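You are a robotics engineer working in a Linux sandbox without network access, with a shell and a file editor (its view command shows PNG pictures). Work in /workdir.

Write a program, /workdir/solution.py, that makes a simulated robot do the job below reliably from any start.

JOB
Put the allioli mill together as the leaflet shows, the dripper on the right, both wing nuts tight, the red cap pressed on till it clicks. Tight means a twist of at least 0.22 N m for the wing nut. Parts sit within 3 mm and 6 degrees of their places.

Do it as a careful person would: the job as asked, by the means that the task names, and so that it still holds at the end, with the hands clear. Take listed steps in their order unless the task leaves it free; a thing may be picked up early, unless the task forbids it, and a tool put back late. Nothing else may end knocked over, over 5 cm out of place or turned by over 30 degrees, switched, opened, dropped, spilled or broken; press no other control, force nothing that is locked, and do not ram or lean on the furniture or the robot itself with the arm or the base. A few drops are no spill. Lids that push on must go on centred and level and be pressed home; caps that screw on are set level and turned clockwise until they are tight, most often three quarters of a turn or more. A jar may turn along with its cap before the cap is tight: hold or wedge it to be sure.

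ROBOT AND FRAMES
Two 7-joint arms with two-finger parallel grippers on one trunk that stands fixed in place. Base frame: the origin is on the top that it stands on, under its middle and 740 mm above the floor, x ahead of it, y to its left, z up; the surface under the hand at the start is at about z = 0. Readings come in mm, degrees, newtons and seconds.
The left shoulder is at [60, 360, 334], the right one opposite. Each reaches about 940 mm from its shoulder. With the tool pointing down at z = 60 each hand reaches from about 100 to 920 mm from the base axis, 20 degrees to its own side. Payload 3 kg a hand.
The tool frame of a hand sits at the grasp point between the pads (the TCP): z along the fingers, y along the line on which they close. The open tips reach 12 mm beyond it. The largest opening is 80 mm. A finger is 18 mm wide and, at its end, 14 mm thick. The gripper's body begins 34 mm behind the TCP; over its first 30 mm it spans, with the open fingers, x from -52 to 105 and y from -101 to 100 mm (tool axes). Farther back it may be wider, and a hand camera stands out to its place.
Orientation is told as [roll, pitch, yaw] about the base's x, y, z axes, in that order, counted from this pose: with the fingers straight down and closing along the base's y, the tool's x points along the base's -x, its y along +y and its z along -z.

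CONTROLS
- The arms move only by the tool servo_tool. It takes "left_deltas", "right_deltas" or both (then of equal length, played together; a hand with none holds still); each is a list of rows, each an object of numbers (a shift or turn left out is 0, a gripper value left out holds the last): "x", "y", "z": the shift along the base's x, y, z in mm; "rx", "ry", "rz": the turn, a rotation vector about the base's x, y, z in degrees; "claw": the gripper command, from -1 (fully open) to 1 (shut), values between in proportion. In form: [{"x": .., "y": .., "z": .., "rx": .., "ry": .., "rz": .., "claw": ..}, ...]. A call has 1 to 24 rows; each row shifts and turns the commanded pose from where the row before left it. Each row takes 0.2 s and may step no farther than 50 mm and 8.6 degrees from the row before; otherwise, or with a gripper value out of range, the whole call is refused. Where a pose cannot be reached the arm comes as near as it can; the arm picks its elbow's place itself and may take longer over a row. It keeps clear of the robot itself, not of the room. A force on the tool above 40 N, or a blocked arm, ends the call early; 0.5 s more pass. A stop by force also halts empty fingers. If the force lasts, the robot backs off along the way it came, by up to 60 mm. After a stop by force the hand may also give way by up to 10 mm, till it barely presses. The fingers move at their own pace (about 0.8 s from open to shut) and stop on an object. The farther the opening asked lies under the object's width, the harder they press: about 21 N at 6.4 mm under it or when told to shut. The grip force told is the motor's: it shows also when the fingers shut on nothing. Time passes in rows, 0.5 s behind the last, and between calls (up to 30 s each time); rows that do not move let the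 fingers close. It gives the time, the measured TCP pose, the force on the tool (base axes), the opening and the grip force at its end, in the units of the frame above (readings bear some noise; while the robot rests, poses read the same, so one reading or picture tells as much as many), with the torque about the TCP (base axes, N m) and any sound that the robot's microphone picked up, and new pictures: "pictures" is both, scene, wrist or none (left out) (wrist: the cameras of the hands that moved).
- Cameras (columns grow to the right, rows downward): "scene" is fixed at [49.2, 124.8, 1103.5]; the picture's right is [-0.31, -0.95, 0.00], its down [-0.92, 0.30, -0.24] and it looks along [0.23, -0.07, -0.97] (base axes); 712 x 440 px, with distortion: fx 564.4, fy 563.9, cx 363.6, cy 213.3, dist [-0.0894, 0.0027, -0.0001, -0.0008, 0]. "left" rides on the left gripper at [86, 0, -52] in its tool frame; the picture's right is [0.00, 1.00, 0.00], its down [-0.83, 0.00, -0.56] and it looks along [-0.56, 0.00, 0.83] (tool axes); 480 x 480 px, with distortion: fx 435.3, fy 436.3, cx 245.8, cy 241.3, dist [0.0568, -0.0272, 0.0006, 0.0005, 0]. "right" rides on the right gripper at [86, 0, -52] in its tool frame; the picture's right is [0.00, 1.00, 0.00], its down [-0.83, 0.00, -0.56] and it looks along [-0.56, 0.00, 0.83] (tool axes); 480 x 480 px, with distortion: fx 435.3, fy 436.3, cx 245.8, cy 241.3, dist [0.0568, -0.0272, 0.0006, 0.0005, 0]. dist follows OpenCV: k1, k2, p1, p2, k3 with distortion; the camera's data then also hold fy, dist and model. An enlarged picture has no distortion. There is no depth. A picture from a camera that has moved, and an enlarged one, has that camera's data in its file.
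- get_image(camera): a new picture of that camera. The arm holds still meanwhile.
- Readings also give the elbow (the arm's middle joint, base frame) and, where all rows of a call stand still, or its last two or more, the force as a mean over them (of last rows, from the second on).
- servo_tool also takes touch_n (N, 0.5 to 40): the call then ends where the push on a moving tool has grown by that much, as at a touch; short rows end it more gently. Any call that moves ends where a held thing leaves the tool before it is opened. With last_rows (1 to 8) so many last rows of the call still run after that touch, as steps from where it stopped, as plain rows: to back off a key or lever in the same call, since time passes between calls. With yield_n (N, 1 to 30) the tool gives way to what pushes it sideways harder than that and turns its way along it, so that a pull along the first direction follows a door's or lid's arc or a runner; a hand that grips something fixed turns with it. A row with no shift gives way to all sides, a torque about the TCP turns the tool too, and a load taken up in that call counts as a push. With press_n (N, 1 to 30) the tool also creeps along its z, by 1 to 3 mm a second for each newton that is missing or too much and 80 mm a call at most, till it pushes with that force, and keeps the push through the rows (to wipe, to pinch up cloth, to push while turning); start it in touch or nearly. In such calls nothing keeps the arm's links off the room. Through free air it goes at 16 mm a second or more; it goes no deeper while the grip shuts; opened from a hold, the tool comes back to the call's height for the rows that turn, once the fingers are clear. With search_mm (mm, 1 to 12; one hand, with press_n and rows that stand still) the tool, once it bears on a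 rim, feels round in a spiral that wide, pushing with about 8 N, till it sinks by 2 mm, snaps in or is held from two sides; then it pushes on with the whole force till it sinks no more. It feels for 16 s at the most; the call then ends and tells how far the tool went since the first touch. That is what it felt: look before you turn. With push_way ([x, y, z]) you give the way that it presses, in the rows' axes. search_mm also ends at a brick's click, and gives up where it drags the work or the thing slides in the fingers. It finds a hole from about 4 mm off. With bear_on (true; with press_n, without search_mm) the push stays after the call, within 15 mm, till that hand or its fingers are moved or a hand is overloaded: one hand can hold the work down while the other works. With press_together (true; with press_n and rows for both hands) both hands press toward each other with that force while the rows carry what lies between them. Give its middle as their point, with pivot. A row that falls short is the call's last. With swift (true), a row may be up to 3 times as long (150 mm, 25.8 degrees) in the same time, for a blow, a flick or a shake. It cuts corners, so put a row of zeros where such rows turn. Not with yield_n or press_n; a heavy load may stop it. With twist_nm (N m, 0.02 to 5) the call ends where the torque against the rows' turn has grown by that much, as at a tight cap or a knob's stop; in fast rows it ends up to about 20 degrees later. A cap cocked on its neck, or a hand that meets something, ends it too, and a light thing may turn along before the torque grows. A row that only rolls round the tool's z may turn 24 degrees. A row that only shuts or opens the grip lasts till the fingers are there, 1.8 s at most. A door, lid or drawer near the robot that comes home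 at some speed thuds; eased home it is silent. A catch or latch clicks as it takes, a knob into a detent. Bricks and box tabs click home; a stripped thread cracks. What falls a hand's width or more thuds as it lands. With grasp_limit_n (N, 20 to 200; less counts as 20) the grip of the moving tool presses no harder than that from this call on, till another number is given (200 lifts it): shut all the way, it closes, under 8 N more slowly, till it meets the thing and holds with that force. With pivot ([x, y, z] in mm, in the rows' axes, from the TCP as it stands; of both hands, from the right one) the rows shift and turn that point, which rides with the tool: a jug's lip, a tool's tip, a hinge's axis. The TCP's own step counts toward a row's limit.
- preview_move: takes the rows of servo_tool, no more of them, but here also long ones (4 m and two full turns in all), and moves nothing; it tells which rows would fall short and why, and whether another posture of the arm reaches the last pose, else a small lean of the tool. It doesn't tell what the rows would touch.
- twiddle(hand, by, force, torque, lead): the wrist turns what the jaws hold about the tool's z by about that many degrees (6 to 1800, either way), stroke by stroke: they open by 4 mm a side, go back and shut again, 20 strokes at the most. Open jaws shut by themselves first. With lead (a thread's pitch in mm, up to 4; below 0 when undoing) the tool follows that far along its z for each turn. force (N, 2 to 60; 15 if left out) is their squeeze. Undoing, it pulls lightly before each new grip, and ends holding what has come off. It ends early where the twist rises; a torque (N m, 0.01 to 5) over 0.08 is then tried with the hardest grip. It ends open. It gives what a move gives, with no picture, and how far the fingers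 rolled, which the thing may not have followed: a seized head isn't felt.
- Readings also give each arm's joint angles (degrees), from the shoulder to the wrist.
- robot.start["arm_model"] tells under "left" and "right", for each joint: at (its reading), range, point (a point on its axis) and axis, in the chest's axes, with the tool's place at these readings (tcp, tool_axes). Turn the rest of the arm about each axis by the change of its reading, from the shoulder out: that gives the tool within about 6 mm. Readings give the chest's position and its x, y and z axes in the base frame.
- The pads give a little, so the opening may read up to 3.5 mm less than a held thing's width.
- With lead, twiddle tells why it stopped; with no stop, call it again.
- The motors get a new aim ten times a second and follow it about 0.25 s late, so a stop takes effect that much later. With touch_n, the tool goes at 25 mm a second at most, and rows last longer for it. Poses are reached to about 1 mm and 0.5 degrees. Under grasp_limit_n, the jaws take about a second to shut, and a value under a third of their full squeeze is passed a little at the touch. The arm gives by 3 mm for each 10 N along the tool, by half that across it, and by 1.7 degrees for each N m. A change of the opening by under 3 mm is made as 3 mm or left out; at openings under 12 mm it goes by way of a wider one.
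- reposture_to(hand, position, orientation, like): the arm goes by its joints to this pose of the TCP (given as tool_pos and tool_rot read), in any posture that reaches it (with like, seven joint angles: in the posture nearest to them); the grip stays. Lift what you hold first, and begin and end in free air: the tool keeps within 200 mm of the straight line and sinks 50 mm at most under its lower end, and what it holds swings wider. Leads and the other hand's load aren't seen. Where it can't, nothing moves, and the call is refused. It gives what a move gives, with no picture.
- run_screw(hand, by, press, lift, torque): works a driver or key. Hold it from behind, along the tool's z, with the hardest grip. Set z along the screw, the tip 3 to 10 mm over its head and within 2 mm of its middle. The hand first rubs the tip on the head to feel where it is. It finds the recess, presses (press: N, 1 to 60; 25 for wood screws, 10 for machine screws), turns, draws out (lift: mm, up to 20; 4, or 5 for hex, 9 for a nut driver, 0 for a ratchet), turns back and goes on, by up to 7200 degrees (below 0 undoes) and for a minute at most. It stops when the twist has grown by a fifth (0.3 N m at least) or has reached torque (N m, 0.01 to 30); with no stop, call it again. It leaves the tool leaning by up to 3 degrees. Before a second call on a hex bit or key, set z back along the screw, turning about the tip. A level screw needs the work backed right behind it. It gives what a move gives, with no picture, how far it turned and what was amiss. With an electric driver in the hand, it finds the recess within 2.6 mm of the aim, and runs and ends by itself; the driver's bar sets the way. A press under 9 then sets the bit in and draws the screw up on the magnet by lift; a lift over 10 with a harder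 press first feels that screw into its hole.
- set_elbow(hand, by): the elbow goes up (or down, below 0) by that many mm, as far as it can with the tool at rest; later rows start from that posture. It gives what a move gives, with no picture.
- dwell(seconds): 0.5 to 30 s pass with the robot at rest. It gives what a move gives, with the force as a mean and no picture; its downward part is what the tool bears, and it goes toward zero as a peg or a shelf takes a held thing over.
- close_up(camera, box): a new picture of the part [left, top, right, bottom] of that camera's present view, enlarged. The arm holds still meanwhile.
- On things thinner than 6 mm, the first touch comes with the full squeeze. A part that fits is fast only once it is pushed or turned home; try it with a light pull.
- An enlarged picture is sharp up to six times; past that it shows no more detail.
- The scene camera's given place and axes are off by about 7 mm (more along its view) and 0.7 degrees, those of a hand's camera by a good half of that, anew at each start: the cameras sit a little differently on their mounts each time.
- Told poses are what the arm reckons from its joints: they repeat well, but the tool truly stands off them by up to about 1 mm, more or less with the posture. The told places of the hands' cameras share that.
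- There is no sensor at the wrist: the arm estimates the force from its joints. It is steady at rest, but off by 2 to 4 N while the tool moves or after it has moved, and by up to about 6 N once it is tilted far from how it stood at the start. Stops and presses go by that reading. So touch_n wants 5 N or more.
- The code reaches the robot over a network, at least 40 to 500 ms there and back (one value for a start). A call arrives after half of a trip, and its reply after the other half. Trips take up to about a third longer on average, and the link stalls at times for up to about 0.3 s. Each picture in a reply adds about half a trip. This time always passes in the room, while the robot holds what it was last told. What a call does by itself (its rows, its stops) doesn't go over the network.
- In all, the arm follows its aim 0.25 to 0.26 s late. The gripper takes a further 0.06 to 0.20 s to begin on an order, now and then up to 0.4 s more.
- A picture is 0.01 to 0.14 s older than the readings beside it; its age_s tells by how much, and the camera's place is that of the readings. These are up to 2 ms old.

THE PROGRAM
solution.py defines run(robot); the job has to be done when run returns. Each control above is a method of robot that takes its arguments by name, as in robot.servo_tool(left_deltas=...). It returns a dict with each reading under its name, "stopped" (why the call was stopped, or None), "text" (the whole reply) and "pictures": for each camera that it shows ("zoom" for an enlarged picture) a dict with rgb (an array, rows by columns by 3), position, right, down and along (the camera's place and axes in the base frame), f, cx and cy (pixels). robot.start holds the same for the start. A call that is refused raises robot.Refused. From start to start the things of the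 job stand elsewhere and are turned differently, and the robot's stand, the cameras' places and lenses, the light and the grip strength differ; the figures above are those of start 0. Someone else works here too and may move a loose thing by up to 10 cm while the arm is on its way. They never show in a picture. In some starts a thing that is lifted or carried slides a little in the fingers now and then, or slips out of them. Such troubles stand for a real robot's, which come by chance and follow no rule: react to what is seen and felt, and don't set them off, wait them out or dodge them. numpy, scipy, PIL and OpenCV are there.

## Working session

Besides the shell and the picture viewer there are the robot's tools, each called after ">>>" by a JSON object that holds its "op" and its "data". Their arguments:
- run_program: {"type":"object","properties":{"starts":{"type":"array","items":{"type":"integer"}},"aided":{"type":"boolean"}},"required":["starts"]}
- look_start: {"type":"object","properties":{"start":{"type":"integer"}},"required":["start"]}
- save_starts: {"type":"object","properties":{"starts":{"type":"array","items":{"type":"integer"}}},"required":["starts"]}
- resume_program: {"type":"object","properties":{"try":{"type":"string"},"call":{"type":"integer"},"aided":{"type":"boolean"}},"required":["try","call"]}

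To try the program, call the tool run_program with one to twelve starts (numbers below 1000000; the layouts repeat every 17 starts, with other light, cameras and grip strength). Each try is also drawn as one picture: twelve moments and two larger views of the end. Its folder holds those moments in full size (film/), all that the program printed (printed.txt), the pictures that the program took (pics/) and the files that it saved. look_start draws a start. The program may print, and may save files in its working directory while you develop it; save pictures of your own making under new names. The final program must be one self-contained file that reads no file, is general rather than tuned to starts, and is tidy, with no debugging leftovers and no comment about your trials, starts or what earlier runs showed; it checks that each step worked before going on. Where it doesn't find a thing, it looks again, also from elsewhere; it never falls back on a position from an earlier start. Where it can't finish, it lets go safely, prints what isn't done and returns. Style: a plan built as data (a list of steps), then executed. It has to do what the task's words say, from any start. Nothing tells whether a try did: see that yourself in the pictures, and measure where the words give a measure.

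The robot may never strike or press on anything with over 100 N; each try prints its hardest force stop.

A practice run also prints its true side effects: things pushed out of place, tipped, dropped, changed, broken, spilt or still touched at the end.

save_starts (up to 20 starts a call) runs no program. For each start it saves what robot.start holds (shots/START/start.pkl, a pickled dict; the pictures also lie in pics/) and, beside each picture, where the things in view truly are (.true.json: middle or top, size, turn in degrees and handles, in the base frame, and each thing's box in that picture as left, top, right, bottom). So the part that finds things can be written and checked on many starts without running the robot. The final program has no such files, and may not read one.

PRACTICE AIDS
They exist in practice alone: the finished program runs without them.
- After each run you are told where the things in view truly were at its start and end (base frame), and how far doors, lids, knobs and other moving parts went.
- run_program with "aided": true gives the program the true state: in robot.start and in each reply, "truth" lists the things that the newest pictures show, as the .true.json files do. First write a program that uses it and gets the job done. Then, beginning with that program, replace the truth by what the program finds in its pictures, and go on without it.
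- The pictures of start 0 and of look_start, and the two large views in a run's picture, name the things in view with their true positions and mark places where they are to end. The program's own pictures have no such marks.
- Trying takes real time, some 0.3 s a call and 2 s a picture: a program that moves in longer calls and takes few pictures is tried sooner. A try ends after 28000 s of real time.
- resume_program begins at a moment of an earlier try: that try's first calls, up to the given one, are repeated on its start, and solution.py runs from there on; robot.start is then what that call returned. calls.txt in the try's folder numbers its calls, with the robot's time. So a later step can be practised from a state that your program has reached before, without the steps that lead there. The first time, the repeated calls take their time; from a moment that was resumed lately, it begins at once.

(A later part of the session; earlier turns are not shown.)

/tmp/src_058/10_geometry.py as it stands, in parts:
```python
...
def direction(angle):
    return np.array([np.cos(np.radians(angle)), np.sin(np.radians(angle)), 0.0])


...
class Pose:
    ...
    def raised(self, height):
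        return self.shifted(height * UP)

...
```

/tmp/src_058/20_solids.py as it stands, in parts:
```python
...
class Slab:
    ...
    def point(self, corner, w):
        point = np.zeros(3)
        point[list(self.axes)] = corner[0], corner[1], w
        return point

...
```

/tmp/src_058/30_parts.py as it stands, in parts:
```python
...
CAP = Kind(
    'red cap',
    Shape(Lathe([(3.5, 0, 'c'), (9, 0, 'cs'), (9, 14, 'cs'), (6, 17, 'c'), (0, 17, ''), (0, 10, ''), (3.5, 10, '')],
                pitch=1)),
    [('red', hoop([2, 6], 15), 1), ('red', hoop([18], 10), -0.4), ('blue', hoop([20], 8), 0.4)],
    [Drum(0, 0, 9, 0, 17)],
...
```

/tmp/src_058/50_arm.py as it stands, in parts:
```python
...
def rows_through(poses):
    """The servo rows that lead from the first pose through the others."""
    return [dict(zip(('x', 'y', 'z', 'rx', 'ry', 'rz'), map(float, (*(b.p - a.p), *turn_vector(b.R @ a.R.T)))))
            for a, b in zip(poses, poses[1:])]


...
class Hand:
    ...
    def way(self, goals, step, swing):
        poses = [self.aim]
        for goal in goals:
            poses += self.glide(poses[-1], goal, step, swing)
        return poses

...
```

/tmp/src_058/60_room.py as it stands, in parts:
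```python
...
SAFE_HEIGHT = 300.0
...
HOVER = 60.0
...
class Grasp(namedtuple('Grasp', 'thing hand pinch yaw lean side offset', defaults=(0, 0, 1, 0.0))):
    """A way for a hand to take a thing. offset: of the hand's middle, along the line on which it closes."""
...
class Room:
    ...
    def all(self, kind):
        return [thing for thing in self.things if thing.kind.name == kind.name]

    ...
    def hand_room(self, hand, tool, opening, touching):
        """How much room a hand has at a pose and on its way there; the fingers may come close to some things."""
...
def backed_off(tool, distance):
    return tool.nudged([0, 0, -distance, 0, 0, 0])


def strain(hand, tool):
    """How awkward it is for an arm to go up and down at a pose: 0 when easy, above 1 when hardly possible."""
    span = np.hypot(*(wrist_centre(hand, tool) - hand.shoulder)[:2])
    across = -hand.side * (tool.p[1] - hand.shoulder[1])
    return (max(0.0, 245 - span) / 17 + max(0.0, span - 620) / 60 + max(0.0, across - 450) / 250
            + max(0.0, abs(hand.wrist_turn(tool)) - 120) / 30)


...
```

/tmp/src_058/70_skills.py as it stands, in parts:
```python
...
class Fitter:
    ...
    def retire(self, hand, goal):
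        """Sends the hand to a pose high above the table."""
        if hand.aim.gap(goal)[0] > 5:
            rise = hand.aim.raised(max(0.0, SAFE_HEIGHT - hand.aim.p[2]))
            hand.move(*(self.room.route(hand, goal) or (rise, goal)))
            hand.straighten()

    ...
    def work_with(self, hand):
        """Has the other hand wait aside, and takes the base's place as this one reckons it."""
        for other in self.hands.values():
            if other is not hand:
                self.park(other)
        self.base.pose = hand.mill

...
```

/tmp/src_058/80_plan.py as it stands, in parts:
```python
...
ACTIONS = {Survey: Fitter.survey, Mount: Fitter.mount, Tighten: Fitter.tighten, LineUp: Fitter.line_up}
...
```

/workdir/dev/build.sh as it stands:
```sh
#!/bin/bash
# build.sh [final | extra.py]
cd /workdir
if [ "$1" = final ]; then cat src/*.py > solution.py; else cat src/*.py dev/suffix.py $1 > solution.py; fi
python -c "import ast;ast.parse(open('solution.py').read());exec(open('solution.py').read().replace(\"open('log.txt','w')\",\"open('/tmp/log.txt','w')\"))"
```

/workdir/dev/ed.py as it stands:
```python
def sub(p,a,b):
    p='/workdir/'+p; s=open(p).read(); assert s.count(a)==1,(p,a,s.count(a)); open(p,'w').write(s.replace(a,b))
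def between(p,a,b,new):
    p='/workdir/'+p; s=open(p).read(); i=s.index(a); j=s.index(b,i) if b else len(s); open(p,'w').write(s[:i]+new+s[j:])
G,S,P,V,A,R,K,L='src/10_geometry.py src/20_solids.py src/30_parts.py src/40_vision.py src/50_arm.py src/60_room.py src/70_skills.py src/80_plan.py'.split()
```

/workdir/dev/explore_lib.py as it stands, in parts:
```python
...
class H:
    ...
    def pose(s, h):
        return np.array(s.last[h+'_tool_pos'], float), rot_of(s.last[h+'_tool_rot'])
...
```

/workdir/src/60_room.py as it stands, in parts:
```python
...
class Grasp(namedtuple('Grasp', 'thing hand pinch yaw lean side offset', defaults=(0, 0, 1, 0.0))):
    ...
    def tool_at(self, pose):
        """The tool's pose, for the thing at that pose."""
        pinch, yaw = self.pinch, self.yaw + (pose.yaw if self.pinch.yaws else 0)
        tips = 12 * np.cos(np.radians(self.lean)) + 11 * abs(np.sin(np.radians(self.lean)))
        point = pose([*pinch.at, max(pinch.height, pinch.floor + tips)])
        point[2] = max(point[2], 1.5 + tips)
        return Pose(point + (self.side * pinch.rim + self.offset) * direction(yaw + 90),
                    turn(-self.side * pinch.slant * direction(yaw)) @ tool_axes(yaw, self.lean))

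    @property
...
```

```bash
cd /workdir; grep -n ">>" runs/058_start278/log.txt | cut -c1-140; echo; grep -n ">>" runs/058_start276/log.txt | cut -c1-140; echo;  grep -n ">>" runs/058_start281/log.txt | cut -c1-140; awk '/>> red cap$/,/>> crank to/' runs/058_start278/log.txt | cut -c1-200 | grep -v "servo\|fit f" | head -70
```

```text
1:[  0     0] >> finding the parts
34:[ 34    50] >> mortar
62:[ 57    83] >> splash ring
89:[ 80   115] >> bridge
124:[108   152] >> left wing nut
211:[175   258] >> left nut tight
253:[210   382] >> right wing nut
328:[266   464] >> right nut tight
375:[306   596] >> beater
412:[330   633] >> dripper
445:[357   668] >> dripper lid
464:[376   697] >> dripper lid: the left hand was stopped: stopped in row 8 (left hand): the held thing left the tool; the commanded pose is
500:[408   751] >> crank
550:[454   814] >> red cap
587:[492   825] >> red cap: the red cap is out of reach
650:[553   915] >> crank to the left
658:[560   926] >> The mill is put together.

1:[  0     0] >> finding the parts
34:[ 34    60] >> mortar
65:[ 60   104] >> splash ring
96:[ 87   146] >> bridge
129:[113   188] >> left wing nut
156:[135   226] >> left wing nut: the left hand was stopped: stopped in row 5 (left hand): the held thing left the tool; the commanded pose 
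234:[195   362] >> left nut tight
276:[230   492] >> right wing nut
407:[338   806] >> right nut tight
448:[372   932] >> beater
485:[396   973] >> dripper
517:[422  1014] >> dripper lid
567:[468  1088] >> crank
618:[515  1162] >> red cap
665:[560  1242] >> crank to the left
673:[567  1255] >> The mill is put together.

1:[  0     0] >> finding the parts
34:[ 34    63] >> mortar
69:[ 64   112] >> splash ring
99:[ 90   155] >> bridge
129:[113   194] >> left wing nut
202:[169   287] >> left nut tight
246:[206   419] >> right wing nut
322:[261   517] >> right nut tight
363:[295   648] >> beater
400:[319   693] >> dripper
435:[348   739] >> dripper lid
491:[400   825] >> crank
548:[456   929] >> red cap
595:[501  1008] >> crank to the left
603:[508  1021] >> The mill is put together.
[454   814] >> red cap
[459   820]    preview right right hand would fall short: row 6, 7 (row 6: the arm would meet the robot's body; short by 8.0 mm and 0.0 degrees; no clear posture reaches the last pose from here; it d
[460   820]    preview right right hand would fall short: row 6, 7 (row 6: the arm would meet the robot's body; short by 8.0 mm and 0.0 degrees; no clear posture reaches the last pose from here; it d
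[463   825]    preview right right hand would fall short: row 6, 7 (row 6: the arm would meet the robot's body; short by 9.0 mm and 0.0 degrees; no clear posture reaches the last pose from here; it d
[464   825]    preview right right hand would fall short: row 6, 7 (row 6: the arm would meet the robot's body; short by 9.0 mm and 0.0 degrees; no clear posture reaches the last pose from here; it d
[465   825]    preview right right hand would fall short: row 6, 7 (row 6: the arm would meet the robot's body; short by 26.0 mm and 0.0 degrees; no clear posture reaches the last pose from here; it 
[466   825]    preview right right hand would fall short: row 6, 7 (row 6: the arm would meet the robot's body; short by 26.0 mm and 0.0 degrees; no clear posture reaches the last pose from here; it 
[467   825]    preview right right hand would fall short: row 6, 7 (row 6: the arm would meet the robot's body; short by 5.0 mm and 0.0 degrees; no clear posture reaches the last pose from here; it d
[468   825]    preview right right hand would fall short: row 6, 7 (row 6: the arm would meet the robot's body; short by 5.0 mm and 0.0 degrees; no clear posture reaches the last pose from here; it d
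[469   825]    preview right right hand would fall short: row 6, 7 (row 6: the arm would meet the robot's body; short by 10.0 mm and 0.0 degrees; no clear posture reaches the last pose from here; it 
[470   825]    preview right right hand would fall short: row 6, 7 (row 6: the arm would meet the robot's body; short by 10.0 mm and 0.0 degrees; no clear posture reaches the last pose from here; it 
[471   825]    preview right right hand would fall short: row 6 (row 6: the arm would meet the robot's body; short by 4.0 mm and 0.0 degrees; no clear posture reaches the last pose from here; it does
[472   825]    preview right right hand would fall short: row 6 (row 6: the arm would meet the robot's body; short by 4.0 mm and 0.0 degrees; no clear posture reaches the last pose from here; it does
[473   825]    preview right right hand would fall short: row 6, 7 (row 6: the arm would meet the robot's body; short by 12.0 mm and 0.0 degrees; no clear posture reaches the last pose from here; it 
[474   825]    preview right right hand would fall short: row 6, 7 (row 6: the arm would meet the robot's body; short by 12.0 mm and 0.0 degrees; no clear posture reaches the last pose from here; it 
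[475   825]    preview right right hand would fall short: row 7 (row 7: the arm would meet the robot's body; short by 3.0 mm and 0.0 degrees; no clear posture reaches the last pose from here; it does
[476   825]    preview right right hand would fall short: row 7 (row 7: the arm would meet the robot's body; short by 3.0 mm and 0.0 degrees; no clear posture reaches the last pose from here; it does
[477   825]    preview left left hand would fall short: row 7, 8 (row 7: the arm would meet the robot's body; short by 5.0 mm and 0.0 degrees; no clear posture reaches the last pose from here)
[478   825]    preview left left hand would fall short: row 7, 8 (row 7: the arm would meet the robot's body; short by 5.0 mm and 0.0 degrees; no clear posture reaches the last pose from here)
[479   825]    preview right right hand would fall short: row 7 (row 7: the arm would meet the robot's body; short by 7.0 mm and 0.0 degrees; no clear posture reaches the last pose from here; it does
[480   825]    preview right right hand would fall short: row 7 (row 7: the arm would meet the robot's body; short by 7.0 mm and 0.0 degrees; no clear posture reaches the last pose from here; it does
[481   825]    preview right right hand would fall short: row 6, 7 (row 6: the arm would meet the robot's body; short by 5.0 mm and 0.0 degrees; no clear posture reaches the last pose from here; it d
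[482   825]    preview right right hand would fall short: row 6, 7 (row 6: the arm would meet the robot's body; short by 5.0 mm and 0.0 degrees; no clear posture reaches the last pose from here; it d
[483   825]    preview right right hand would fall short: row 7 (row 7: the arm would meet the robot's body; short by 6.0 mm and 0.0 degrees; no clear posture reaches the last pose from here; it does
[484   825]    preview right right hand would fall short: row 7 (row 7: the arm would meet the robot's body; short by 6.0 mm and 0.0 degrees; no clear posture reaches the last pose from here; it does
[485   825]    preview left left hand would fall short: row 8 (row 8: the arm would meet the robot's body; short by 10.0 mm and 0.0 degrees; no clear posture reaches the last pose from here; it does
[486   825]    preview left left hand would fall short: row 8 (row 8: the arm would meet the robot's body; short by 10.0 mm and 0.0 degrees; no clear posture reaches the last pose from here; it does
[487   825]    preview left left hand would fall short: row 8 (row 8: the arm would meet the robot's body; short by 3.0 mm and 0.0 degrees; no clear posture reaches the last pose from here; it does 
[488   825]    preview left left hand would fall short: row 8 (row 8: the arm would meet the robot's body; short by 3.0 mm and 0.0 degrees; no clear posture reaches the last pose from here; it does 
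[489   825]    preview right right hand would fall short: row 6, 7 (row 6: the arm would meet the robot's body; short by 27.0 mm and 0.0 degrees; no clear posture reaches the last pose from here)
[490   825]    preview right right hand would fall short: row 6, 7 (row 6: the arm would meet the robot's body; short by 27.0 mm and 0.0 degrees; no clear posture reaches the last pose from here)
[491   825]    preview left left hand would fall short: row 7, 8 (row 7: the arm would meet the robot's body; short by 14.0 mm and 0.0 degrees; no clear posture reaches the last pose from here)
[492   825]    preview left left hand would fall short: row 7, 8 (row 7: the arm would meet the robot's body; short by 14.0 mm and 0.0 degrees; no clear posture reaches the last pose from here)
[492   825] >> red cap: the red cap is out of reach
[492   825]   RECOVER; last text: []
[496   837]   identify i182 red cap ((180, 0), [138.7, -268.6, -0.2], 0, 4, 0.85) 6s true []
[497   837]   identify i183 red cap (None, [138.0, -269.0, 0.0], 0, 0, 0.96) 2s true []
[498   837]    preview right right hand would fall short: row 6, 7 (row 6: the arm would meet the robot's body; short by 8.0 mm and 0.0 degrees; no clear posture reaches the last pose from here; it d
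[499   837]    preview right right hand would fall short: row 6, 7 (row 6: the arm would meet the robot's body; short by 8.0 mm and 0.0 degrees; no clear posture reaches the last pose from here; it d
[500   837]    preview right right hand would fall short: row 6, 7 (row 6: the arm would meet the robot's body; short by 9.0 mm and 0.0 degrees; no clear posture reaches the last pose from here; it d
[501   837]    preview right right hand would fall short: row 6, 7 (row 6: the arm would meet the robot's body; short by 9.0 mm and 0.0 degrees; no clear posture reaches the last pose from here; it d
[504   849]    preview right right hand would fall short: row 6, 7 (row 6: the arm would meet the robot's body; short by 26.0 mm and 0.0 degrees; no clear posture reaches the last pose from here; it 
[505   849]    preview right right hand would fall short: row 6, 7 (row 6: the arm would meet the robot's body; short by 26.0 mm and 0.0 degrees; no clear posture reaches the last pose from here; it 
[506   849]    preview right right hand would fall short: row 6 (row 6: the arm would meet the robot's body; short by 4.0 mm and 0.0 degrees; another posture of the arm reaches the last pose)
[507   849]    preview right right hand would fall short: row 6 (row 6: the arm would meet the robot's body; short by 4.0 mm and 0.0 degrees; another posture of the arm reaches the last pose)
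[508   849]    preview right right hand would fall short: row 6, 7 (row 6: the arm would meet the robot's body; short by 10.0 mm and 0.0 degrees; no clear posture reaches the last pose from here; it 
[509   849]    preview right right hand would fall short: row 6, 7 (row 6: the arm would meet the robot's body; short by 10.0 mm and 0.0 degrees; no clear posture reaches the last pose from here; it 
[512   856]  approach ('red cap', 'right', None, 'pinch', 0, 30, 18, [0.0, 0.0], 'yaw', 30, 'lean', 55, 'open', np.float64(56.0), 'room 4.6 strain 0.55') 12.8s
[520   864]    preview right right hand would fall short: row 2, 3, 4 (row 2: the arm would meet the robot's body; short by 155.0 mm and 0.0 degrees; another posture of the arm reaches the last pose)
[533   889]  approach ('red cap', 'right', None, 'pinch', 0, 60, 18, [0.0, 0.0], 'yaw', 60, 'lean', 0, 'open', np.float64(32.0), 'room 21.7 strain 0.00') 2.1s
[553   915]  measure ('CHECK', 'red cap', [0.4, 0.1, 0.5], 0.3, 0.6) 0.7s
[553   915] >> crank to the left
```

View /workdir/runs/058_start278/film.png

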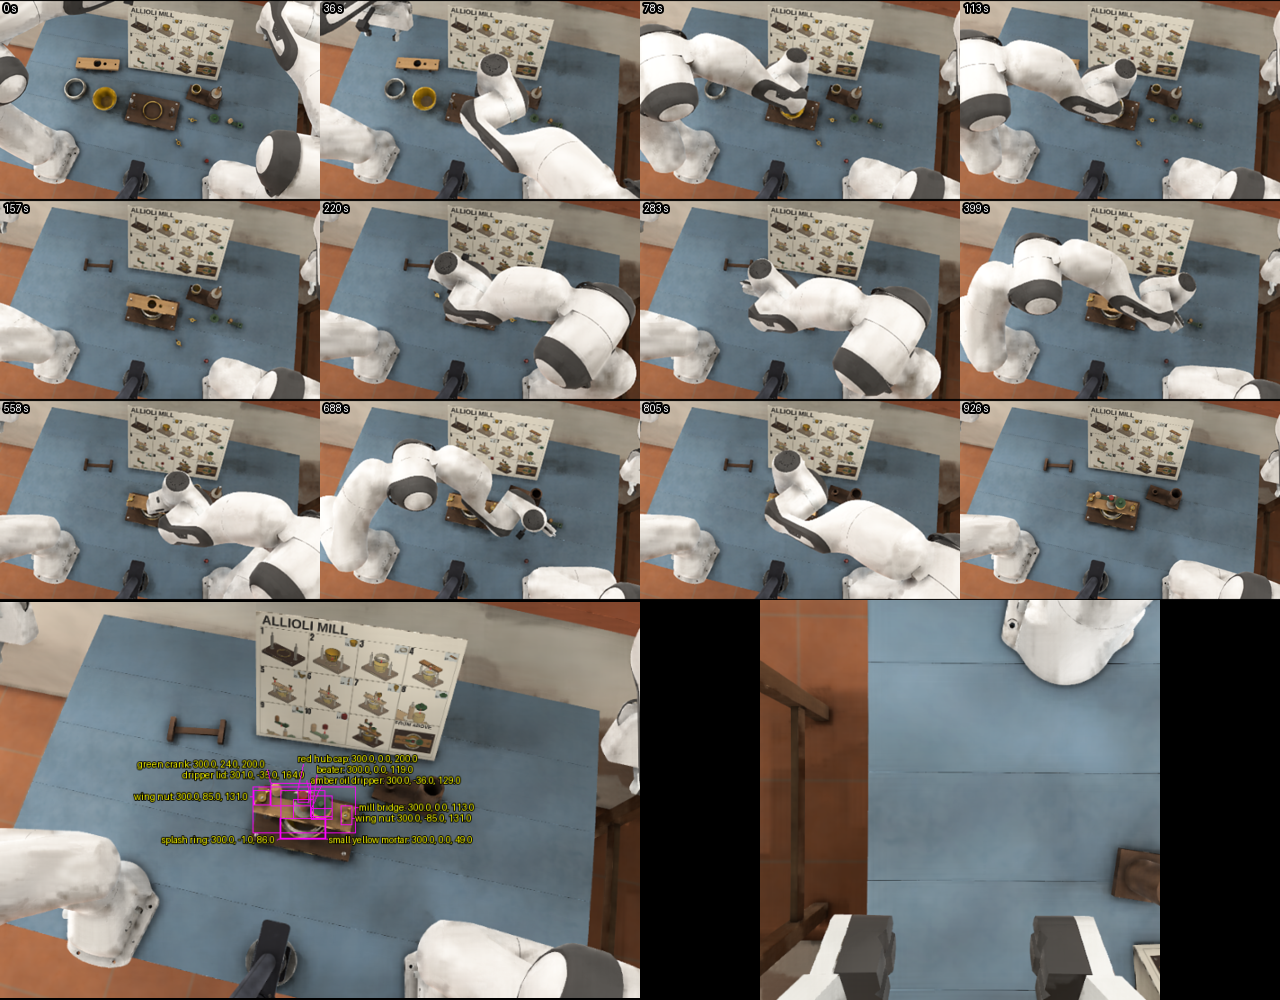

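```bash
cd /workdir; for d in runs/0[3-5]*_start*; do s=${d##*start}; if [ $((s%17)) = 6 ] && [ -f $d/log.txt ]; then echo $d; awk '/>> red cap$/,/>> crank to/' $d/log.txt | grep -c "would fall"; awk '/>> red cap$/,/>> crank to/' $d/log.txt | grep "approach\|>>" | cut -c1-200; fi; done; echo; for d in runs/05[268]_start*; do n=$(grep -c "would fall" $d/log.txt); [ $n -gt 6 ] && echo $d $((${d##*start}%17)) $n $(awk '/>>/{s=$0} /would fall/{c[s]++} END{for(k in c) if(c[k]>4) printf "%s:%d ", substr(k,index(k,">>")+3,22), c[k]}' $d/log.txt); done; cat dev/resume.sh
```

```text
runs/030_start125
28
[458   814] >> red cap
[491   827]  approach ('red cap', 'right', 'pinch', 0, 'yaw', 30, 'lean', 55, 'open', 56.0, 'room 4.6 strain 0.42') 13.9s
[513   855]  approach ('red cap', 'right', 'pinch', 0, 'yaw', 45, 'lean', 0, 'open', 32, 'room 25.0 strain 0.00') 1.5s
[526   871] >>    short 1.8
[531   877] >>    CHECK [-0.   0.5  0.4] 0.4 0.0
[533   881] >> The mill is put together.
runs/038_start210
9
[437   779] >> red cap
[453   793]  approach ('red cap', 'right', None, 'pinch', 0, 'yaw', 30, 'lean', 55, 'open', np.float64(56.0), 'room 4.6 strain 0.53') 7.2s
[475   824]  approach ('red cap', 'right', None, 'pinch', 0, 'yaw', 75, 'lean', 0, 'open', np.float64(32.0), 'room 20.6 strain 0.00') 1.3s
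[490   843] >>    short 2.0
[495   849] >>    CHECK [0.4 0.3 0.2] 0.3 1.3
[495   849] >> crank to the left
runs/039_start210
0
runs/041_start227
1
[468   803] >> red cap
[477   817]  approach ('red cap', 'right', None, 'pinch', 0, 'yaw', 30, 'lean', 55, 'open', np.float64(32.0), 'room 4.6 strain 0.36') 4.0s
[501   855]  approach ('red cap', 'right', None, 'pinch', 0, 'yaw', 45, 'lean', 0, 'open', np.float64(32.0), 'room 25.0 strain 0.00') 1.6s
[515   873] >>    short 2.4
[520   880] >>    CHECK [-0.  -0.3  0.8] 0.4 -0.1
[520   880] >> crank to the left
runs/043_start227
0
runs/044_start244
37
[455   920] >> red cap
[489   932] >> red cap: the red cap is out of reach
[506   963]  approach ('red cap', 'right', None, 'pinch', 0, 30, 18, [0.0, 0.0], 'yaw', 30, 'lean', 55, 'open', np.float64(56.0), 'room 4.6 strain 0.56') 12.1s
[529  1001]  approach ('red cap', 'right', None, 'pinch', 0, 60, 18, [0.0, 0.0], 'yaw', 60, 'lean', 0, 'open', np.float64(32.0), 'room 20.1 strain 0.00') 2.2s
[541  1021] >>    short 1.3
[546  1028] >>    CHECK [ 0.9  1.  -0.9] 0.8 0.8
[546  1028] >> crank to the left
runs/052_start261
9
[459   942] >> red cap
[476   964]  approach ('red cap', 'right', None, 'pinch', 0, 30, 18, [0.0, 0.0], 'yaw', 30, 'lean', 55, 'open', np.float64(56.0), 'room 4.6 strain 0.44') 21.6s
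[497  1001]  approach ('red cap', 'right', None, 'pinch', 0, 45, 18, [0.0, 0.0], 'yaw', 45, 'lean', 0, 'open', np.float64(32.0), 'room 25.0 strain 0.00') 3.2s
[517  1031] >> crank to the left
runs/058_start278
43
[454   814] >> red cap
[492   825] >> red cap: the red cap is out of reach
[512   856]  approach ('red cap', 'right', None, 'pinch', 0, 30, 18, [0.0, 0.0], 'yaw', 30, 'lean', 55, 'open', np.float64(56.0), 'room 4.6 strain 0.55') 12.8s
[533   889]  approach ('red cap', 'right', None, 'pinch', 0, 60, 18, [0.0, 0.0], 'yaw', 60, 'lean', 0, 'open', np.float64(32.0), 'room 21.7 strain 0.00') 2.1s
[553   915] >> crank to the left

runs/052_start261 6 9 red cap:9
runs/058_start278 6 43 red cap:32 red cap: the red cap i:11
#!/bin/bash
# resume.sh RUN step_name [last_step_name] [extra.py]: builds solution.py to go on from that step; prints try and call
cd /workdir; d=$(ls -d runs/$1*|head -1); s=$d/state_$2.txt
{ echo "_STATE=$(cat $s)"; echo "Fitter.survey=lambda self:_restore(self,_STATE)"; echo "ACTIONS[Survey]=lambda self,step:self.survey()"; echo "_names=[s.name.replace(' ','_') for s in PLAN]; _FULL=PLAN; PLAN=PLAN[:1]+PLAN[_names.index('$2'):_names.index('${3:-red_cap}')+1]"; [ -n "$4" ] && cat $4; } > /tmp/resume_extra.py
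dev/build.sh /tmp/resume_extra.py; echo "try $(basename $d) call $(python -c "import numpy as np;print(eval(open('$s').read())['call'])")"
```

```bash
cd /workdir; cat > /tmp/x.py <<'E'
def _explore(self,step):
    cap=self.room.all(CAP)[0]; out=open('reach.txt','w')
    out.write('cap %s shoulders %s\n'%(cap.pose.p,[h.shoulder for h in self.hands.values()]))
    for name,yaws,leans in (('right',range(-15,106,15),(30,42,55,65,75)),('right',range(180,286,15),(-55,-42,-35,-20)),('left',range(-180,180,15),(-35,-20,0,15,30,42,55))):
        hand=self.hands[name]; self.work_with(hand); self.retire(hand,hand.home)
        for yaw in yaws:
            for lean in leans:
                g=Grasp(cap,hand,CAP.pinches[0],yaw,lean); tool=g.tool
                room=self.room.hand_room(hand,tool,g.opening,[cap]); st=strain(hand,tool)
                if room<-25 or st>3: continue
                back=backed_off(tool,HOVER)
                ws=[back.raised(SAFE_HEIGHT-back.p[2]),back,tool]
                txt=hand.robot.preview_move(**{name+'_deltas':rows_through(hand.way(ws,300,60))})['text']
                out.write('%s yaw %d lean %d room %.1f strain %.2f n %d: %s\n'%(name,yaw,lean,room,st,len(hand.way(ws,300,60))-1,txt[:260].replace('\n',' ') if 'fall short' in txt else 'OK')); out.flush()
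ACTIONS[Mount]=_explore
E
dev/resume.sh 058_start278 red_cap red_cap /tmp/x.py
```

```text
try 058_start278 call 454
```

>>> {"op": "resume_program", "data": {"try": "058_start278", "call": 454}}

```text
start 278: the program ran to its end; ended at 836 s after 64 calls; force stops 0; side effects: none; picture: runs/059_start278/film.png
truly, at the start (base frame, mm): small yellow mortar middle [298.0, 211.0, 31.0], turned -81.0 degrees; splash ring middle [326.0, 369.0, 13.0], turned -85.0 degrees; mill bridge middle [464.0, 301.0, 21.0], turned -81.0 degrees; amber oil dripper middle [421.0, -166.0, 47.0], turned -98.0 degrees; dripper lid middle [328.0, -272.0, 12.0], turned -105.0 degrees; beater middle [409.0, -250.0, 97.0], turned -98.0 degrees; green crank middle [323.0, -365.0, 20.0], turned -96.0 degrees; wing nut middle [188.0, -139.0, 11.0], turned -131.0 degrees; wing nut middle [298.0, -178.0, 11.0], turned -91.0 degrees; red hub cap middle [139.0, -268.0, 9.0], turned -93.0 degrees; allioli mill leaflet middle [593.0, -42.0, 133.0], turned -86.0 degrees; beater holder middle [415.0, -210.0, 49.0], turned -98.0 degrees
truly, at the end (base frame, mm): small yellow mortar middle [300.0, 0.0, 49.0], turned -97.0 degrees; splash ring middle [300.0, -1.0, 86.0], turned -147.0 degrees; mill bridge middle [300.0, 0.0, 113.0], turned -90.0 degrees; amber oil dripper middle [300.0, -36.0, 129.0], turned -99.0 degrees; dripper lid middle [301.0, -35.0, 164.0], turned -62.0 degrees; beater middle [300.0, -1.0, 119.0], turned -89.0 degrees; green crank middle [300.0, 25.0, 198.0], turned -89.0 degrees; wing nut middle [300.0, 85.0, 131.0], turned -35.0 degrees; wing nut middle [300.0, -85.0, 131.0], turned 162.0 degrees; red hub cap middle [139.0, -268.0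, 9.0], turned -93.0 degrees
The mill is put together.
```

```bash
cd /workdir; sed 's/right hand would fall short://; s/left hand would fall short://; s/the arm would meet the robot.s body/BODY/; s/no clear posture reaches the last pose from here/NOPOST/' runs/059_start278/reach.txt | cut -c1-220
```

```text
cap [ 137.99952965 -269.10711483    0.        ] shoulders [array([ 60.1, 360.1, 334. ]), array([  60.1, -359.9,  334. ])]
right yaw -15 lean 65 room -11.0 strain 1.57 n 3:  row 3 (row 3: BODY; short by 41.0 mm and 0.0 degrees; NOPOST; it does with the tool turned by [-3.0, 23.0, 19.0] degrees about the base axes)
right yaw -15 lean 75 room -21.3 strain 0.17 n 3:  row 3 (row 3: BODY; short by 19.0 mm and 0.0 degrees; NOPOST; it does with the tool turned by [-4.0, 1.0, 15.0] degrees about the base axes)
right yaw 0 lean 55 room 1.9 strain 2.09 n 3:  row 3 (row 3: BODY; short by 31.0 mm and 0.0 degrees; NOPOST; it does with the tool turned by [-6.0, 11.0, 9.0] degrees about the base axes)
right yaw 0 lean 65 room -9.1 strain 0.34 n 3:  row 3 (row 3: BODY; short by 5.0 mm and 0.0 degrees; NOPOST; it does with the tool turned by [-6.0, 0.0, 14.0] degrees about the base axes)
right yaw 0 lean 75 room -21.3 strain 0.00 n 3: OK
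right yaw 15 lean 55 room 4.6 strain 1.21 n 3:  row 3 (row 3: BODY; short by 6.0 mm and 0.0 degrees; NOPOST; it does with the tool turned by [-8.0, -2.0, 12.0] degrees about the base axes)
right yaw 15 lean 65 room -8.5 strain 0.00 n 3: OK
right yaw 15 lean 75 room -21.3 strain 0.00 n 3: OK
right yaw 30 lean 55 room 4.6 strain 0.64 n 3:  row 3 (row 3: BODY; short by 4.0 mm and 0.0 degrees; NOPOST; it does with the tool turned by [-7.0, -4.0, 12.0] degrees about the base axes)
right yaw 30 lean 65 room -8.5 strain 0.00 n 3: OK
right yaw 30 lean 75 room -21.3 strain 0.00 n 3: OK
right yaw 45 lean 55 room -1.3 strain 0.38 n 3: OK
right yaw 45 lean 65 room -24.7 strain 0.00 n 3: OK
right yaw 60 lean 55 room -0.6 strain 0.45 n 4: OK
right yaw 60 lean 65 room -20.4 strain 0.00 n 4: OK
right yaw 75 lean 55 room 3.6 strain 0.84 n 4:  row 4 (row 4: BODY; short by 5.0 mm and 0.0 degrees; NOPOST; it does with the tool turned by [-12.0, -3.0, 9.0] degrees about the base axes)
right yaw 75 lean 65 room -8.5 strain 0.00 n 4: OK
right yaw 75 lean 75 room -21.3 strain 0.00 n 4: OK
right yaw 90 lean 55 room -5.1 strain 1.54 n 4:  row 4 (row 4: BODY; short by 7.0 mm and 0.0 degrees; NOPOST; it does with the tool turned by [-11.0, -6.0, 9.0] degrees about the base axes)
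right yaw 90 lean 65 room -8.5 strain 0.00 n 4: OK
right yaw 90 lean 75 room -21.3 strain 0.00 n 4: OK
right yaw 105 lean 55 room -20.1 strain 2.54 n 4:  row 4 (row 4: BODY; short by 36.0 mm and 0.0 degrees; NOPOST; it does with the tool turned by [-24.0, 6.0, -17.0] degrees about the base axes)
right yaw 105 lean 65 room -20.1 strain 0.82 n 4:  row 4 (row 4: BODY; short by 33.0 mm and 0.0 degrees; NOPOST; it does with the tool turned by [-11.0, 2.0, -10.0] degrees about the base axes)
left yaw -180 lean -35 room -4.9 strain 0.72 n 6:  row 6 (row 6: BODY; short by 36.0 mm and 0.0 degrees; NOPOST)
left yaw -180 lean -20 room -15.3 strain 0.72 n 6:  row 4, 5, 6 (row 4: the arm would meet the other arm; short by 27.0 mm and 8.0 degrees; NOPOST)
left yaw -165 lean -35 room 0.8 strain 0.72 n 5:  row 5 (row 5: BODY; short by 16.0 mm and 0.0 degrees; NOPOST; it does with the tool turned by [-12.0, -3.0, 9.0] degrees about the base axes)
left yaw -165 lean -20 room -3.8 strain 0.72 n 5:  row 3, 4, 5 (row 3: the arm would meet the other arm; short by 21.0 mm and 6.0 degrees; NOPOST; it does with the tool turned by [-25.0, 15.0, 7.0] degrees about the base
left yaw -165 lean 0 room -19.3 strain 0.72 n 5:  row 3, 4, 5 (row 3: the arm would meet the other arm; short by 73.0 mm and 20.0 degrees; NOPOST)
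left yaw -150 lean -35 room 0.8 strain 0.72 n 5:  row 5 (row 5: BODY; short by 11.0 mm and 0.0 degrees; NOPOST; it does with the tool turned by [-13.0, 5.0, 6.0] degrees about the base axes)
left yaw -150 lean -20 room -1.3 strain 0.72 n 5:  row 3, 4, 5 (row 3: the arm would meet the other arm; short by 24.0 mm and 6.0 degrees; NOPOST; it does with the tool turned by [-28.0, 8.0, 7.0] degrees about the base 
left yaw -150 lean 0 room -21.2 strain 0.72 n 5:  row 3, 4, 5 (row 3: the arm would meet the other arm; short by 75.0 mm and 18.0 degrees; NOPOST)
left yaw -135 lean -35 room 0.8 strain 0.72 n 5:  row 5 (row 5: BODY; short by 4.0 mm and 0.0 degrees; NOPOST; it does with the tool turned by [-14.0, 1.0, 6.0] degrees about the base axes)
left yaw -135 lean -20 room 2.8 strain 0.72 n 5:  row 3, 4, 5 (row 3: the arm would meet the other arm; short by 28.0 mm and 7.0 degrees; NOPOST; it does with the tool turned by [-29.0, 1.0, 7.0] degrees about the base a
left yaw -135 lean 0 room -17.8 strain 0.72 n 5:  row 3, 4, 5 (row 3: the arm would meet the other arm; short by 74.0 mm and 16.0 degrees; NOPOST)
left yaw -120 lean -35 room -2.1 strain 0.72 n 5:  row 5 (row 5: BODY; short by 7.0 mm and 0.0 degrees; NOPOST; it does with the tool turned by [-14.0, -2.0, 6.0] degrees about the base axes)
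left yaw -120 lean -20 room 1.1 strain 0.72 n 5:  row 3, 4, 5 (row 3: the arm would meet the other arm; short by 30.0 mm and 6.0 degrees; NOPOST; it does with the tool turned by [-26.0, 15.0, 0.0] degrees about the base 
left yaw -120 lean 0 room -19.5 strain 0.72 n 5:  row 3, 4, 5 (row 3: the arm would meet the other arm; short by 67.0 mm and 13.0 degrees; NOPOST)
left yaw -105 lean -35 room -8.0 strain 0.72 n 5:  row 4, 5 (row 4: the arm would meet the other arm; short by 227.0 mm and 0.0 degrees; NOPOST; it does with the tool turned by [-12.0, -6.0, 6.0] degrees about the base a
left yaw -105 lean -20 room -3.8 strain 0.72 n 5:  row 3, 4, 5 (row 3: the arm would meet the other arm; short by 40.0 mm and 8.0 degrees; NOPOST; it does with the tool turned by [-29.0, 8.0, 0.0] degrees about the base 
left yaw -105 lean 0 room -20.9 strain 0.72 n 5:  row 3, 4, 5 (row 3: the arm would meet the other arm; short by 91.0 mm and 16.0 degrees; NOPOST)
left yaw -90 lean -35 room -7.2 strain 0.72 n 4:  row 2, 3, 4 (row 2: the arm would meet the other arm; short by 37.0 mm and 7.0 degrees; NOPOST; it does with the tool turned by [-11.0, 9.0, -6.0] degrees about the base 
left yaw -90 lean -20 room -9.3 strain 0.72 n 5:  row 3, 4, 5 (row 3: the arm would meet the other arm; short by 72.0 mm and 12.0 degrees; NOPOST; it does with the tool turned by [-30.0, 0.0, 0.0] degrees about the base 
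left yaw -15 lean 55 room -17.1 strain 1.02 n 5:  row 5 (row 5: BODY; short by 39.0 mm and 0.0 degrees; NOPOST; it does with the tool turned by [-6.0, 24.0, 17.0] degrees about the base axes)
left yaw 0 lean 15 room -19.6 strain 0.98 n 5:  row 3, 4, 5 (row 3: the arm would meet the other arm; short by 62.0 mm and 2.0 degrees; NOPOST)
left yaw 0 lean 30 room -15.8 strain 0.98 n 5:  row 3, 4, 5 (row 3: the arm would meet the other arm; short by 27.0 mm and 0.0 degrees; NOPOST)
left yaw 0 lean 42 room -9.3 strain 0.98 n 5:  row 5 (row 5: BODY; short by 42.0 mm and 0.0 degrees; NOPOST; it does with the tool turned by [-16.0, 21.0, 14.0] degrees about the base axes)
left yaw 0 lean 55 room 1.9 strain 0.98 n 5:  row 5 (row 5: BODY; short by 10.0 mm and 0.0 degrees; NOPOST; it does with the tool turned by [-9.0, 0.0, 12.0] degrees about the base axes)
left yaw 15 lean 42 room -15.5 strain 1.48 n 5:  row 5 (row 5: BODY; short by 43.0 mm and 0.0 degrees; NOPOST; it does with the tool turned by [-21.0, 16.0, 14.0] degrees about the base axes)
left yaw 15 lean 55 room 4.6 strain 1.48 n 4:  row 4 (row 4: BODY; short by 6.0 mm and 0.0 degrees; NOPOST; it does with the tool turned by [-8.0, -2.0, 12.0] degrees about the base axes)
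left yaw 30 lean 42 room -16.0 strain 1.98 n 4:  row 4 (row 4: BODY; short by 40.0 mm and 0.0 degrees; NOPOST; it does with the tool turned by [-8.0, 13.0, 0.0] degrees about the base axes)
left yaw 30 lean 55 room 4.6 strain 1.98 n 4:  row 4 (row 4: BODY; short by 4.0 mm and 0.0 degrees; NOPOST; it does with the tool turned by [-7.0, -4.0, 12.0] degrees about the base axes)
left yaw 45 lean 42 room -11.9 strain 2.48 n 4:  row 3, 4 (row 3: the arm would meet the other arm; short by 210.0 mm and 0.0 degrees; NOPOST; it does with the tool turned by [-11.0, 11.0, 0.0] degrees about the base axe
left yaw 60 lean 42 room -24.3 strain 2.45 n 8:  row 6, 7, 8 (row 6: joint 1, 7 at its end (1 is at the shoulder); short by 26.0 mm and 13.0 degrees; NOPOST; it does with the tool turned by [-13.0, 7.0, 0.0] degrees abou
left yaw 75 lean 42 room -16.5 strain 1.95 n 7:  row 5, 6, 7 (row 5: joint 1, 7 at its end (1 is at the shoulder); short by 19.0 mm and 8.0 degrees; NOPOST; it does with the tool turned by [-14.0, 4.0, 0.0] degrees about
left yaw 75 lean 55 room -13.0 strain 1.95 n 7:  row 6, 7 (row 6: joint 6, 7 at its end (1 is at the shoulder); short by 88.0 mm and 1.0 degrees; NOPOST; it does with the tool turned by [-12.0, -3.0, 9.0] degrees about t
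left yaw 105 lean 30 room -18.9 strain 0.95 n 7:  row 5, 6, 7 (row 5: the arm would meet the other arm; short by 109.0 mm and 47.0 degrees; NOPOST)
```

```bash
cd /workdir; cat > /tmp/e.py <<'E'
exec(open('/workdir/dev/ed.py').read())
sub(R,'''        point[2] = max(point[2], 1.5 + tips)
''','''        point[2] = max(point[2], 1.5 + tips)
        if pinch.rake and self.lean > 50:  # leant so far, the pads hold a low thing with their lowest corners
            point += 5 * direction(yaw)
''')
E
python /tmp/e.py; dev/resume.sh 058_start278 red_cap crank_to_the_left
```

```text
try 058_start278 call 454
```

>>> {"op": "resume_program", "data": {"try": "058_start278", "call": 454}}

```text
start 278: the program ran to its end; ended at 893 s after 53 calls; force stops 0; side effects: none; picture: runs/060_start278/film.png
truly, at the start (base frame, mm): small yellow mortar middle [298.0, 211.0, 31.0], turned -81.0 degrees; splash ring middle [326.0, 369.0, 13.0], turned -85.0 degrees; mill bridge middle [464.0, 301.0, 21.0], turned -81.0 degrees; amber oil dripper middle [421.0, -166.0, 47.0], turned -98.0 degrees; dripper lid middle [328.0, -272.0, 12.0], turned -105.0 degrees; beater middle [409.0, -250.0, 97.0], turned -98.0 degrees; green crank middle [323.0, -365.0, 20.0], turned -96.0 degrees; wing nut middle [188.0, -139.0, 11.0], turned -131.0 degrees; wing nut middle [298.0, -178.0, 11.0], turned -91.0 degrees; red hub cap middle [139.0, -268.0, 9.0], turned -93.0 degrees; allioli mill leaflet middle [593.0, -42.0, 133.0], turned -86.0 degrees; beater holder middle [415.0, -210.0, 49.0], turned -98.0 degrees
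truly, at the end (base frame, mm): small yellow mortar middle [300.0, 0.0, 49.0], turned -97.0 degrees; splash ring middle [300.0, -1.0, 86.0], turned -147.0 degrees; mill bridge middle [300.0, 0.0, 113.0], turned -90.0 degrees; amber oil dripper middle [300.0, -36.0, 129.0], turned -99.0 degrees; dripper lid middle [301.0, -35.0, 164.0], turned -62.0 degrees; beater middle [300.0, -1.0, 119.0], turned -89.0 degrees; green crank middle [300.0, 24.0, 200.0], turned -89.0 degrees; wing nut middle [300.0, 85.0, 131.0], turned -35.0 degrees; wing nut middle [300.0, -85.0, 131.0], turned 162.0 degrees; red hub cap middle [300.0, -1.0, 200.0], turned -121.0 degrees
The mill is put together.
```

```bash
cd /workdir; cut -c1-190 runs/060_start278/log.txt | head -42
```

```text
[  0     0] >> finding the parts
[454     0] >> red cap
[456   819]     servo r 16  [379.0, -300.9, 410.4] [0.0, 34.0, 0.0] F [0.8, -1.7, 3.4] Mz -0.42 op 37.6 [3, -19, 4, 126, 5, 108, 6]  
[457   820]     servo r 1  [378.9, -301.1, 410.0] [0.0, 34.0, 0.0] F [0.8, -1.7, 3.4] Mz -0.38 op 79.9   
[458   820]   fit f001 CAP p [137.6, -269.0, 0.0] yaw 0.0 tilt 0.0 d [-0.4, 0.1, 0.0] [0.0, 0.0, 0.0] sup 0.75
[460   823]     servo r 1  [378.9, -301.2, 410.0] [0.0, 34.0, 0.0] F [0.8, -1.7, 3.4] Mz -0.37 op 31.4   
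[461   826]     servo r 12  [184.4, -241.3, 51.7] [0.0, 55.5, 30.1] F [1.3, -1.6, 4.7] Mz -0.71 op 31.4 [18, 17, 17, 158, 1, 61, 6]  
[461   826]  approach ('red cap', 'right', None, 'pinch', 0, 30, 18, [0.0, 0.0], 'yaw', 30, 'lean', 55, 'open', np.float64(32.0), 'room 4.6 strain 0.36') 3.4s
[462   826]   fit f002 CAP p [137.5, -268.5, 0.0] yaw 0.0 tilt 0.0 d [-0.1, 0.5, 0.0] [0.0, 0.0, 0.0] sup 0.91
[463   828]     servo r 4 {'touch_n': 8.0} [170.1, -250.2, 40.8] [0.0, 55.2, 30.1] F [1.7, -1.5, 5.2] Mz -0.61 op 31.4   
[464   830]     servo r 8 {'touch_n': 8.0} [142.6, -266.2, 18.2] [0.0, 55.2, 30.1] F [4.0, -2.4, 5.2] Mz -0.79 op 31.4   
[465   830]   fit f003 CAP p [137.3, -268.4, 0.0] yaw 0.0 tilt 0.0 d [-0.2, 0.1, 0.0] [0.0, 0.0, 0.0] sup 0.94
[466   831]     servo r 1  [141.8, -266.0, 17.6] [0.0, 55.2, 30.1] F [3.5, -2.2, 5.3] Mz -0.85 op 31.4   
[467   832]     servo r 1  [141.8, -266.0, 17.7] [0.0, 55.2, 30.1] F [3.3, -2.0, 5.4] Mz -0.84 op 17.2   
[468   834]     servo r 3  [141.9, -265.7, 29.5] [0.0, 55.2, 30.1] F [1.9, -2.2, 4.9] Mz -0.85 op 17.2   
[469   834]    preview right right hand would fall short: row 2, 3, 4 (row 2: the arm would meet the robot's body; short by 153.0 mm and 0.0 degrees; another posture of the arm reaches the l
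[471   842]     servo r 18  [404.5, -353.1, 31.5] [0.2, 55.0, -29.8] F [-1.1, -6.2, 3.0] Mz -0.79 op 16.8 [-6, 33, -2, 128, 20, 74, 7]  
[472   844]     servo r 7 {'touch_n': 6.0} [403.6, -352.7, 17.8] [0.1, 55.0, -29.8] F [0.0, -6.2, 2.5] Mz -0.73 op 16.8   
[473   845]     servo r 1  [403.6, -352.7, 17.7] [0.1, 55.0, -29.8] F [-0.1, -6.4, 2.5] Mz -0.74 op 32.0   
[474   847]     servo r 3  [413.9, -359.0, 26.1] [0.1, 55.0, -29.8] F [-2.1, -4.1, 1.3] Mz -0.9 op 32.0   
[475   848]     servo r 2  [446.4, -377.6, 52.3] [0.1, 55.0, -29.9] F [-2.3, -6.3, 1.9] Mz -0.94 op 32.0   
[477   851]     servo r 12  [378.9, -300.0, 410.7] [-0.2, 33.7, -0.1] F [-0.5, -3.3, 3.5] Mz -0.32 op 32.0 [3, -20, 4, 126, 5, 107, 7]  
[478   852]     servo r 1  [378.9, -300.0, 410.7] [-0.2, 33.8, -0.2] F [-0.3, -3.2, 3.4] Mz -0.31 op 79.9   
[479   852]   fit f004 CAP p [399.2, -351.4, 0.0] yaw -60.0 tilt 0.0 d [1.3, -0.6, 0.0] [0.0, 0.0, 0.0] sup 0.76
[481   854]     servo r 1  [378.9, -300.0, 410.6] [-0.2, 33.8, -0.2] F [-0.4, -3.4, 3.5] Mz -0.32 op 32.3   
[482   858]     servo r 12  [398.4, -351.4, 73.7] [0.2, 0.0, 60.0] F [1.1, 0.4, 2.6] Mz -0.06 op 32.3 [7, 4, -5, 166, 2, 10, -60]  
[482   858]  approach ('red cap', 'right', None, 'pinch', 0, 60, 18, [0.0, 0.0], 'yaw', 60, 'lean', 0, 'open', np.float64(32.0), 'room 21.0 strain 0.00') 1.8s
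[483   858]   fit f005 CAP p [399.2, -350.6, 0.0] yaw -60.0 tilt 0.0 d [-0.7, 0.4, 0.0] [0.0, 0.0, 0.0] sup 0.90
[484   859]     servo r 4 {'touch_n': 8.0} [398.9, -350.5, 53.4] [0.2, 0.0, 59.9] F [0.4, 0.1, 3.0] Mz -0.23 op 32.3   
[485   862]     servo r 8 {'touch_n': 8.0} [399.2, -350.3, 13.8] [0.1, 0.0, 59.9] F [-0.7, 1.3, 3.1] Mz 0.09 op 32.3   
[486   862]   fit f006 CAP p [399.5, -350.4, 0.0] yaw -60.0 tilt 0.0 d [-0.1, 0.3, 0.0] [0.0, 0.0, 0.0] sup 0.93
[487   863]     servo r 1  [399.1, -350.3, 13.8] [0.1, 0.0, 59.9] F [-0.5, 1.3, 3.3] Mz 0.09 op 17.2   
[488   864]     servo r 3  [399.1, -350.3, 25.8] [0.1, 0.0, 59.9] F [-0.4, 0.2, 1.7] Mz -0.28 op 17.2   
[490   870]     servo r 23  [299.4, -0.1, 228.3] [-0.1, 0.2, 90.6] F [-0.7, -0.8, 1.6] Mz -0.04 op 17.2 [34, -12, 22, 148, 6, 43, -39]  
[492   870]   fit f007 CAP p [298.4, 0.1, 214.2] yaw -29.3 tilt 0.1 d [0.2, 1.1, -0.3] [0.2, -0.1, 0.0] sup 0.86
[492   870]   fit f008 CAP p [298.3, 0.5, 214.0] yaw -29.3 tilt 0.2 d [0.5, 1.2, -0.5] [0.4, -0.1, 0.0] sup 0.90
[492   870]   fit f009 CAP p [298.3, 0.1, 214.2] yaw -29.3 tilt 0.1 d [-0.4, -0.1, 0.2] [-0.2, 0.0, 0.0] sup 0.87
[492   870]   fit f010 BEATER p [299.0, -0.2, 36.8] yaw -89.3 tilt 0.0 d [0.0, -0.2, 0.0] [0.0, 0.0, 0.0] sup 0.90
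[492   870]   fit f011 BEATER p [299.0, -0.2, 36.8] yaw -59.1 tilt 0.0 d [-0.1, -0.2, 0.0] [0.0, 0.0, 0.2] sup 0.90
[492   870]   fit f012 BEATER p [299.0, -0.2, 36.8] yaw -119.1 tilt 0.0 d [0.1, -0.2, 0.0] [0.0, 0.0, 0.2] sup 0.90
[493   872]     servo r 2  [299.4, -0.5, 217.7] [-0.1, 0.2, 90.6] F [-0.2, 0.1, 2.0] Mz -0.08 op 17.2   
[494   873]     servo r 1  [300.5, -0.7, 218.1] [-0.1, 0.2, 90.5] F [-0.2, -0.1, 1.7] Mz -0.15 op 17.2   
```

```bash
cd /workdir; sed -n 276,407p runs/058_start276/log.txt | grep -v "servo\|fit f" | cut -c1-220; dev/build.sh; rm -rf /tmp/src_061; cp -r src /tmp/src_061
```

```text
[230   492] >> right wing nut
[239   509]  approach ('wing nut', 'left', (125, 90), 'pinch', 1, 0, 37, [0.0, 0.0], 'yaw', -62, 'lean', 0, 'open', 53.4, 'room 23.1 strain 0.63') 5.5s
[258   546]   identify i100 wing nut [] 22s true []
[264   572]   identify i101 wing nut ((125, 90), [376.6, 173.7, -0.0], -3, 3, 0.9) 40s true []
[265   572]   identify i102 wing nut ((125, 90), [377.0, 174.4, -0.4], -3, 2, 0.93) 18s true []
[271   629]  approach ('wing nut', 'right', (125, 90), 'pinch', 0, 180, 37, [0.0, 0.0], 'yaw', -183, 'lean', -20, 'open', 53.4, 'room 25.0 strain 0.34') 10.8s
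[291   668]   identify i112 wing nut ((90, 72), [519.9, -399.3, -0.1], -34, 1, 0.92) 28s true []
[292   668]   identify i113 wing nut ((90, 72), [520.3, -399.3, -0.2], -34, 1, 0.88) 11s true []
[295   707]  approach ('wing nut', 'right', (90, 72), 'pinch', 0, 180, 37, [0.0, 0.0], 'yaw', -214, 'lean', -20, 'open', 53.4, 'room 25.0 strain 0.00') 6.4s
[314   743]     repos r 0 {'hand': 'right'} [377.9, -300.0, 410.2] [-0.2, 33.8, -0.2] F [-2.5, 1.4, 0.5] Mz 0.07 op 53.9 [3, -20, 4, 126, 5, 107, 6]  
[316   744]   identify i123 wing nut ((180, 90), [422.4, -408.7, -0.2], -66, 10, 0.84) 21s true []
[317   744]   identify i124 wing nut (None, [421.2, -407.9, 0.0], 10, 0, 0.91) 10s true []
[320   779]  approach ('wing nut', 'right', None, 'pinch', 2, 90, 37, [0.0, 0.0], 'yaw', -260, 'lean', 0, 'open', 51.4, 'room 25.0 strain 0.00') 5.8s
[338   806]  measure ('CHECK', 'wing nut', [0.4, -0.0, -0.6], 0.8, -0.2) 0.8s
[338   806] >> right nut tight
```

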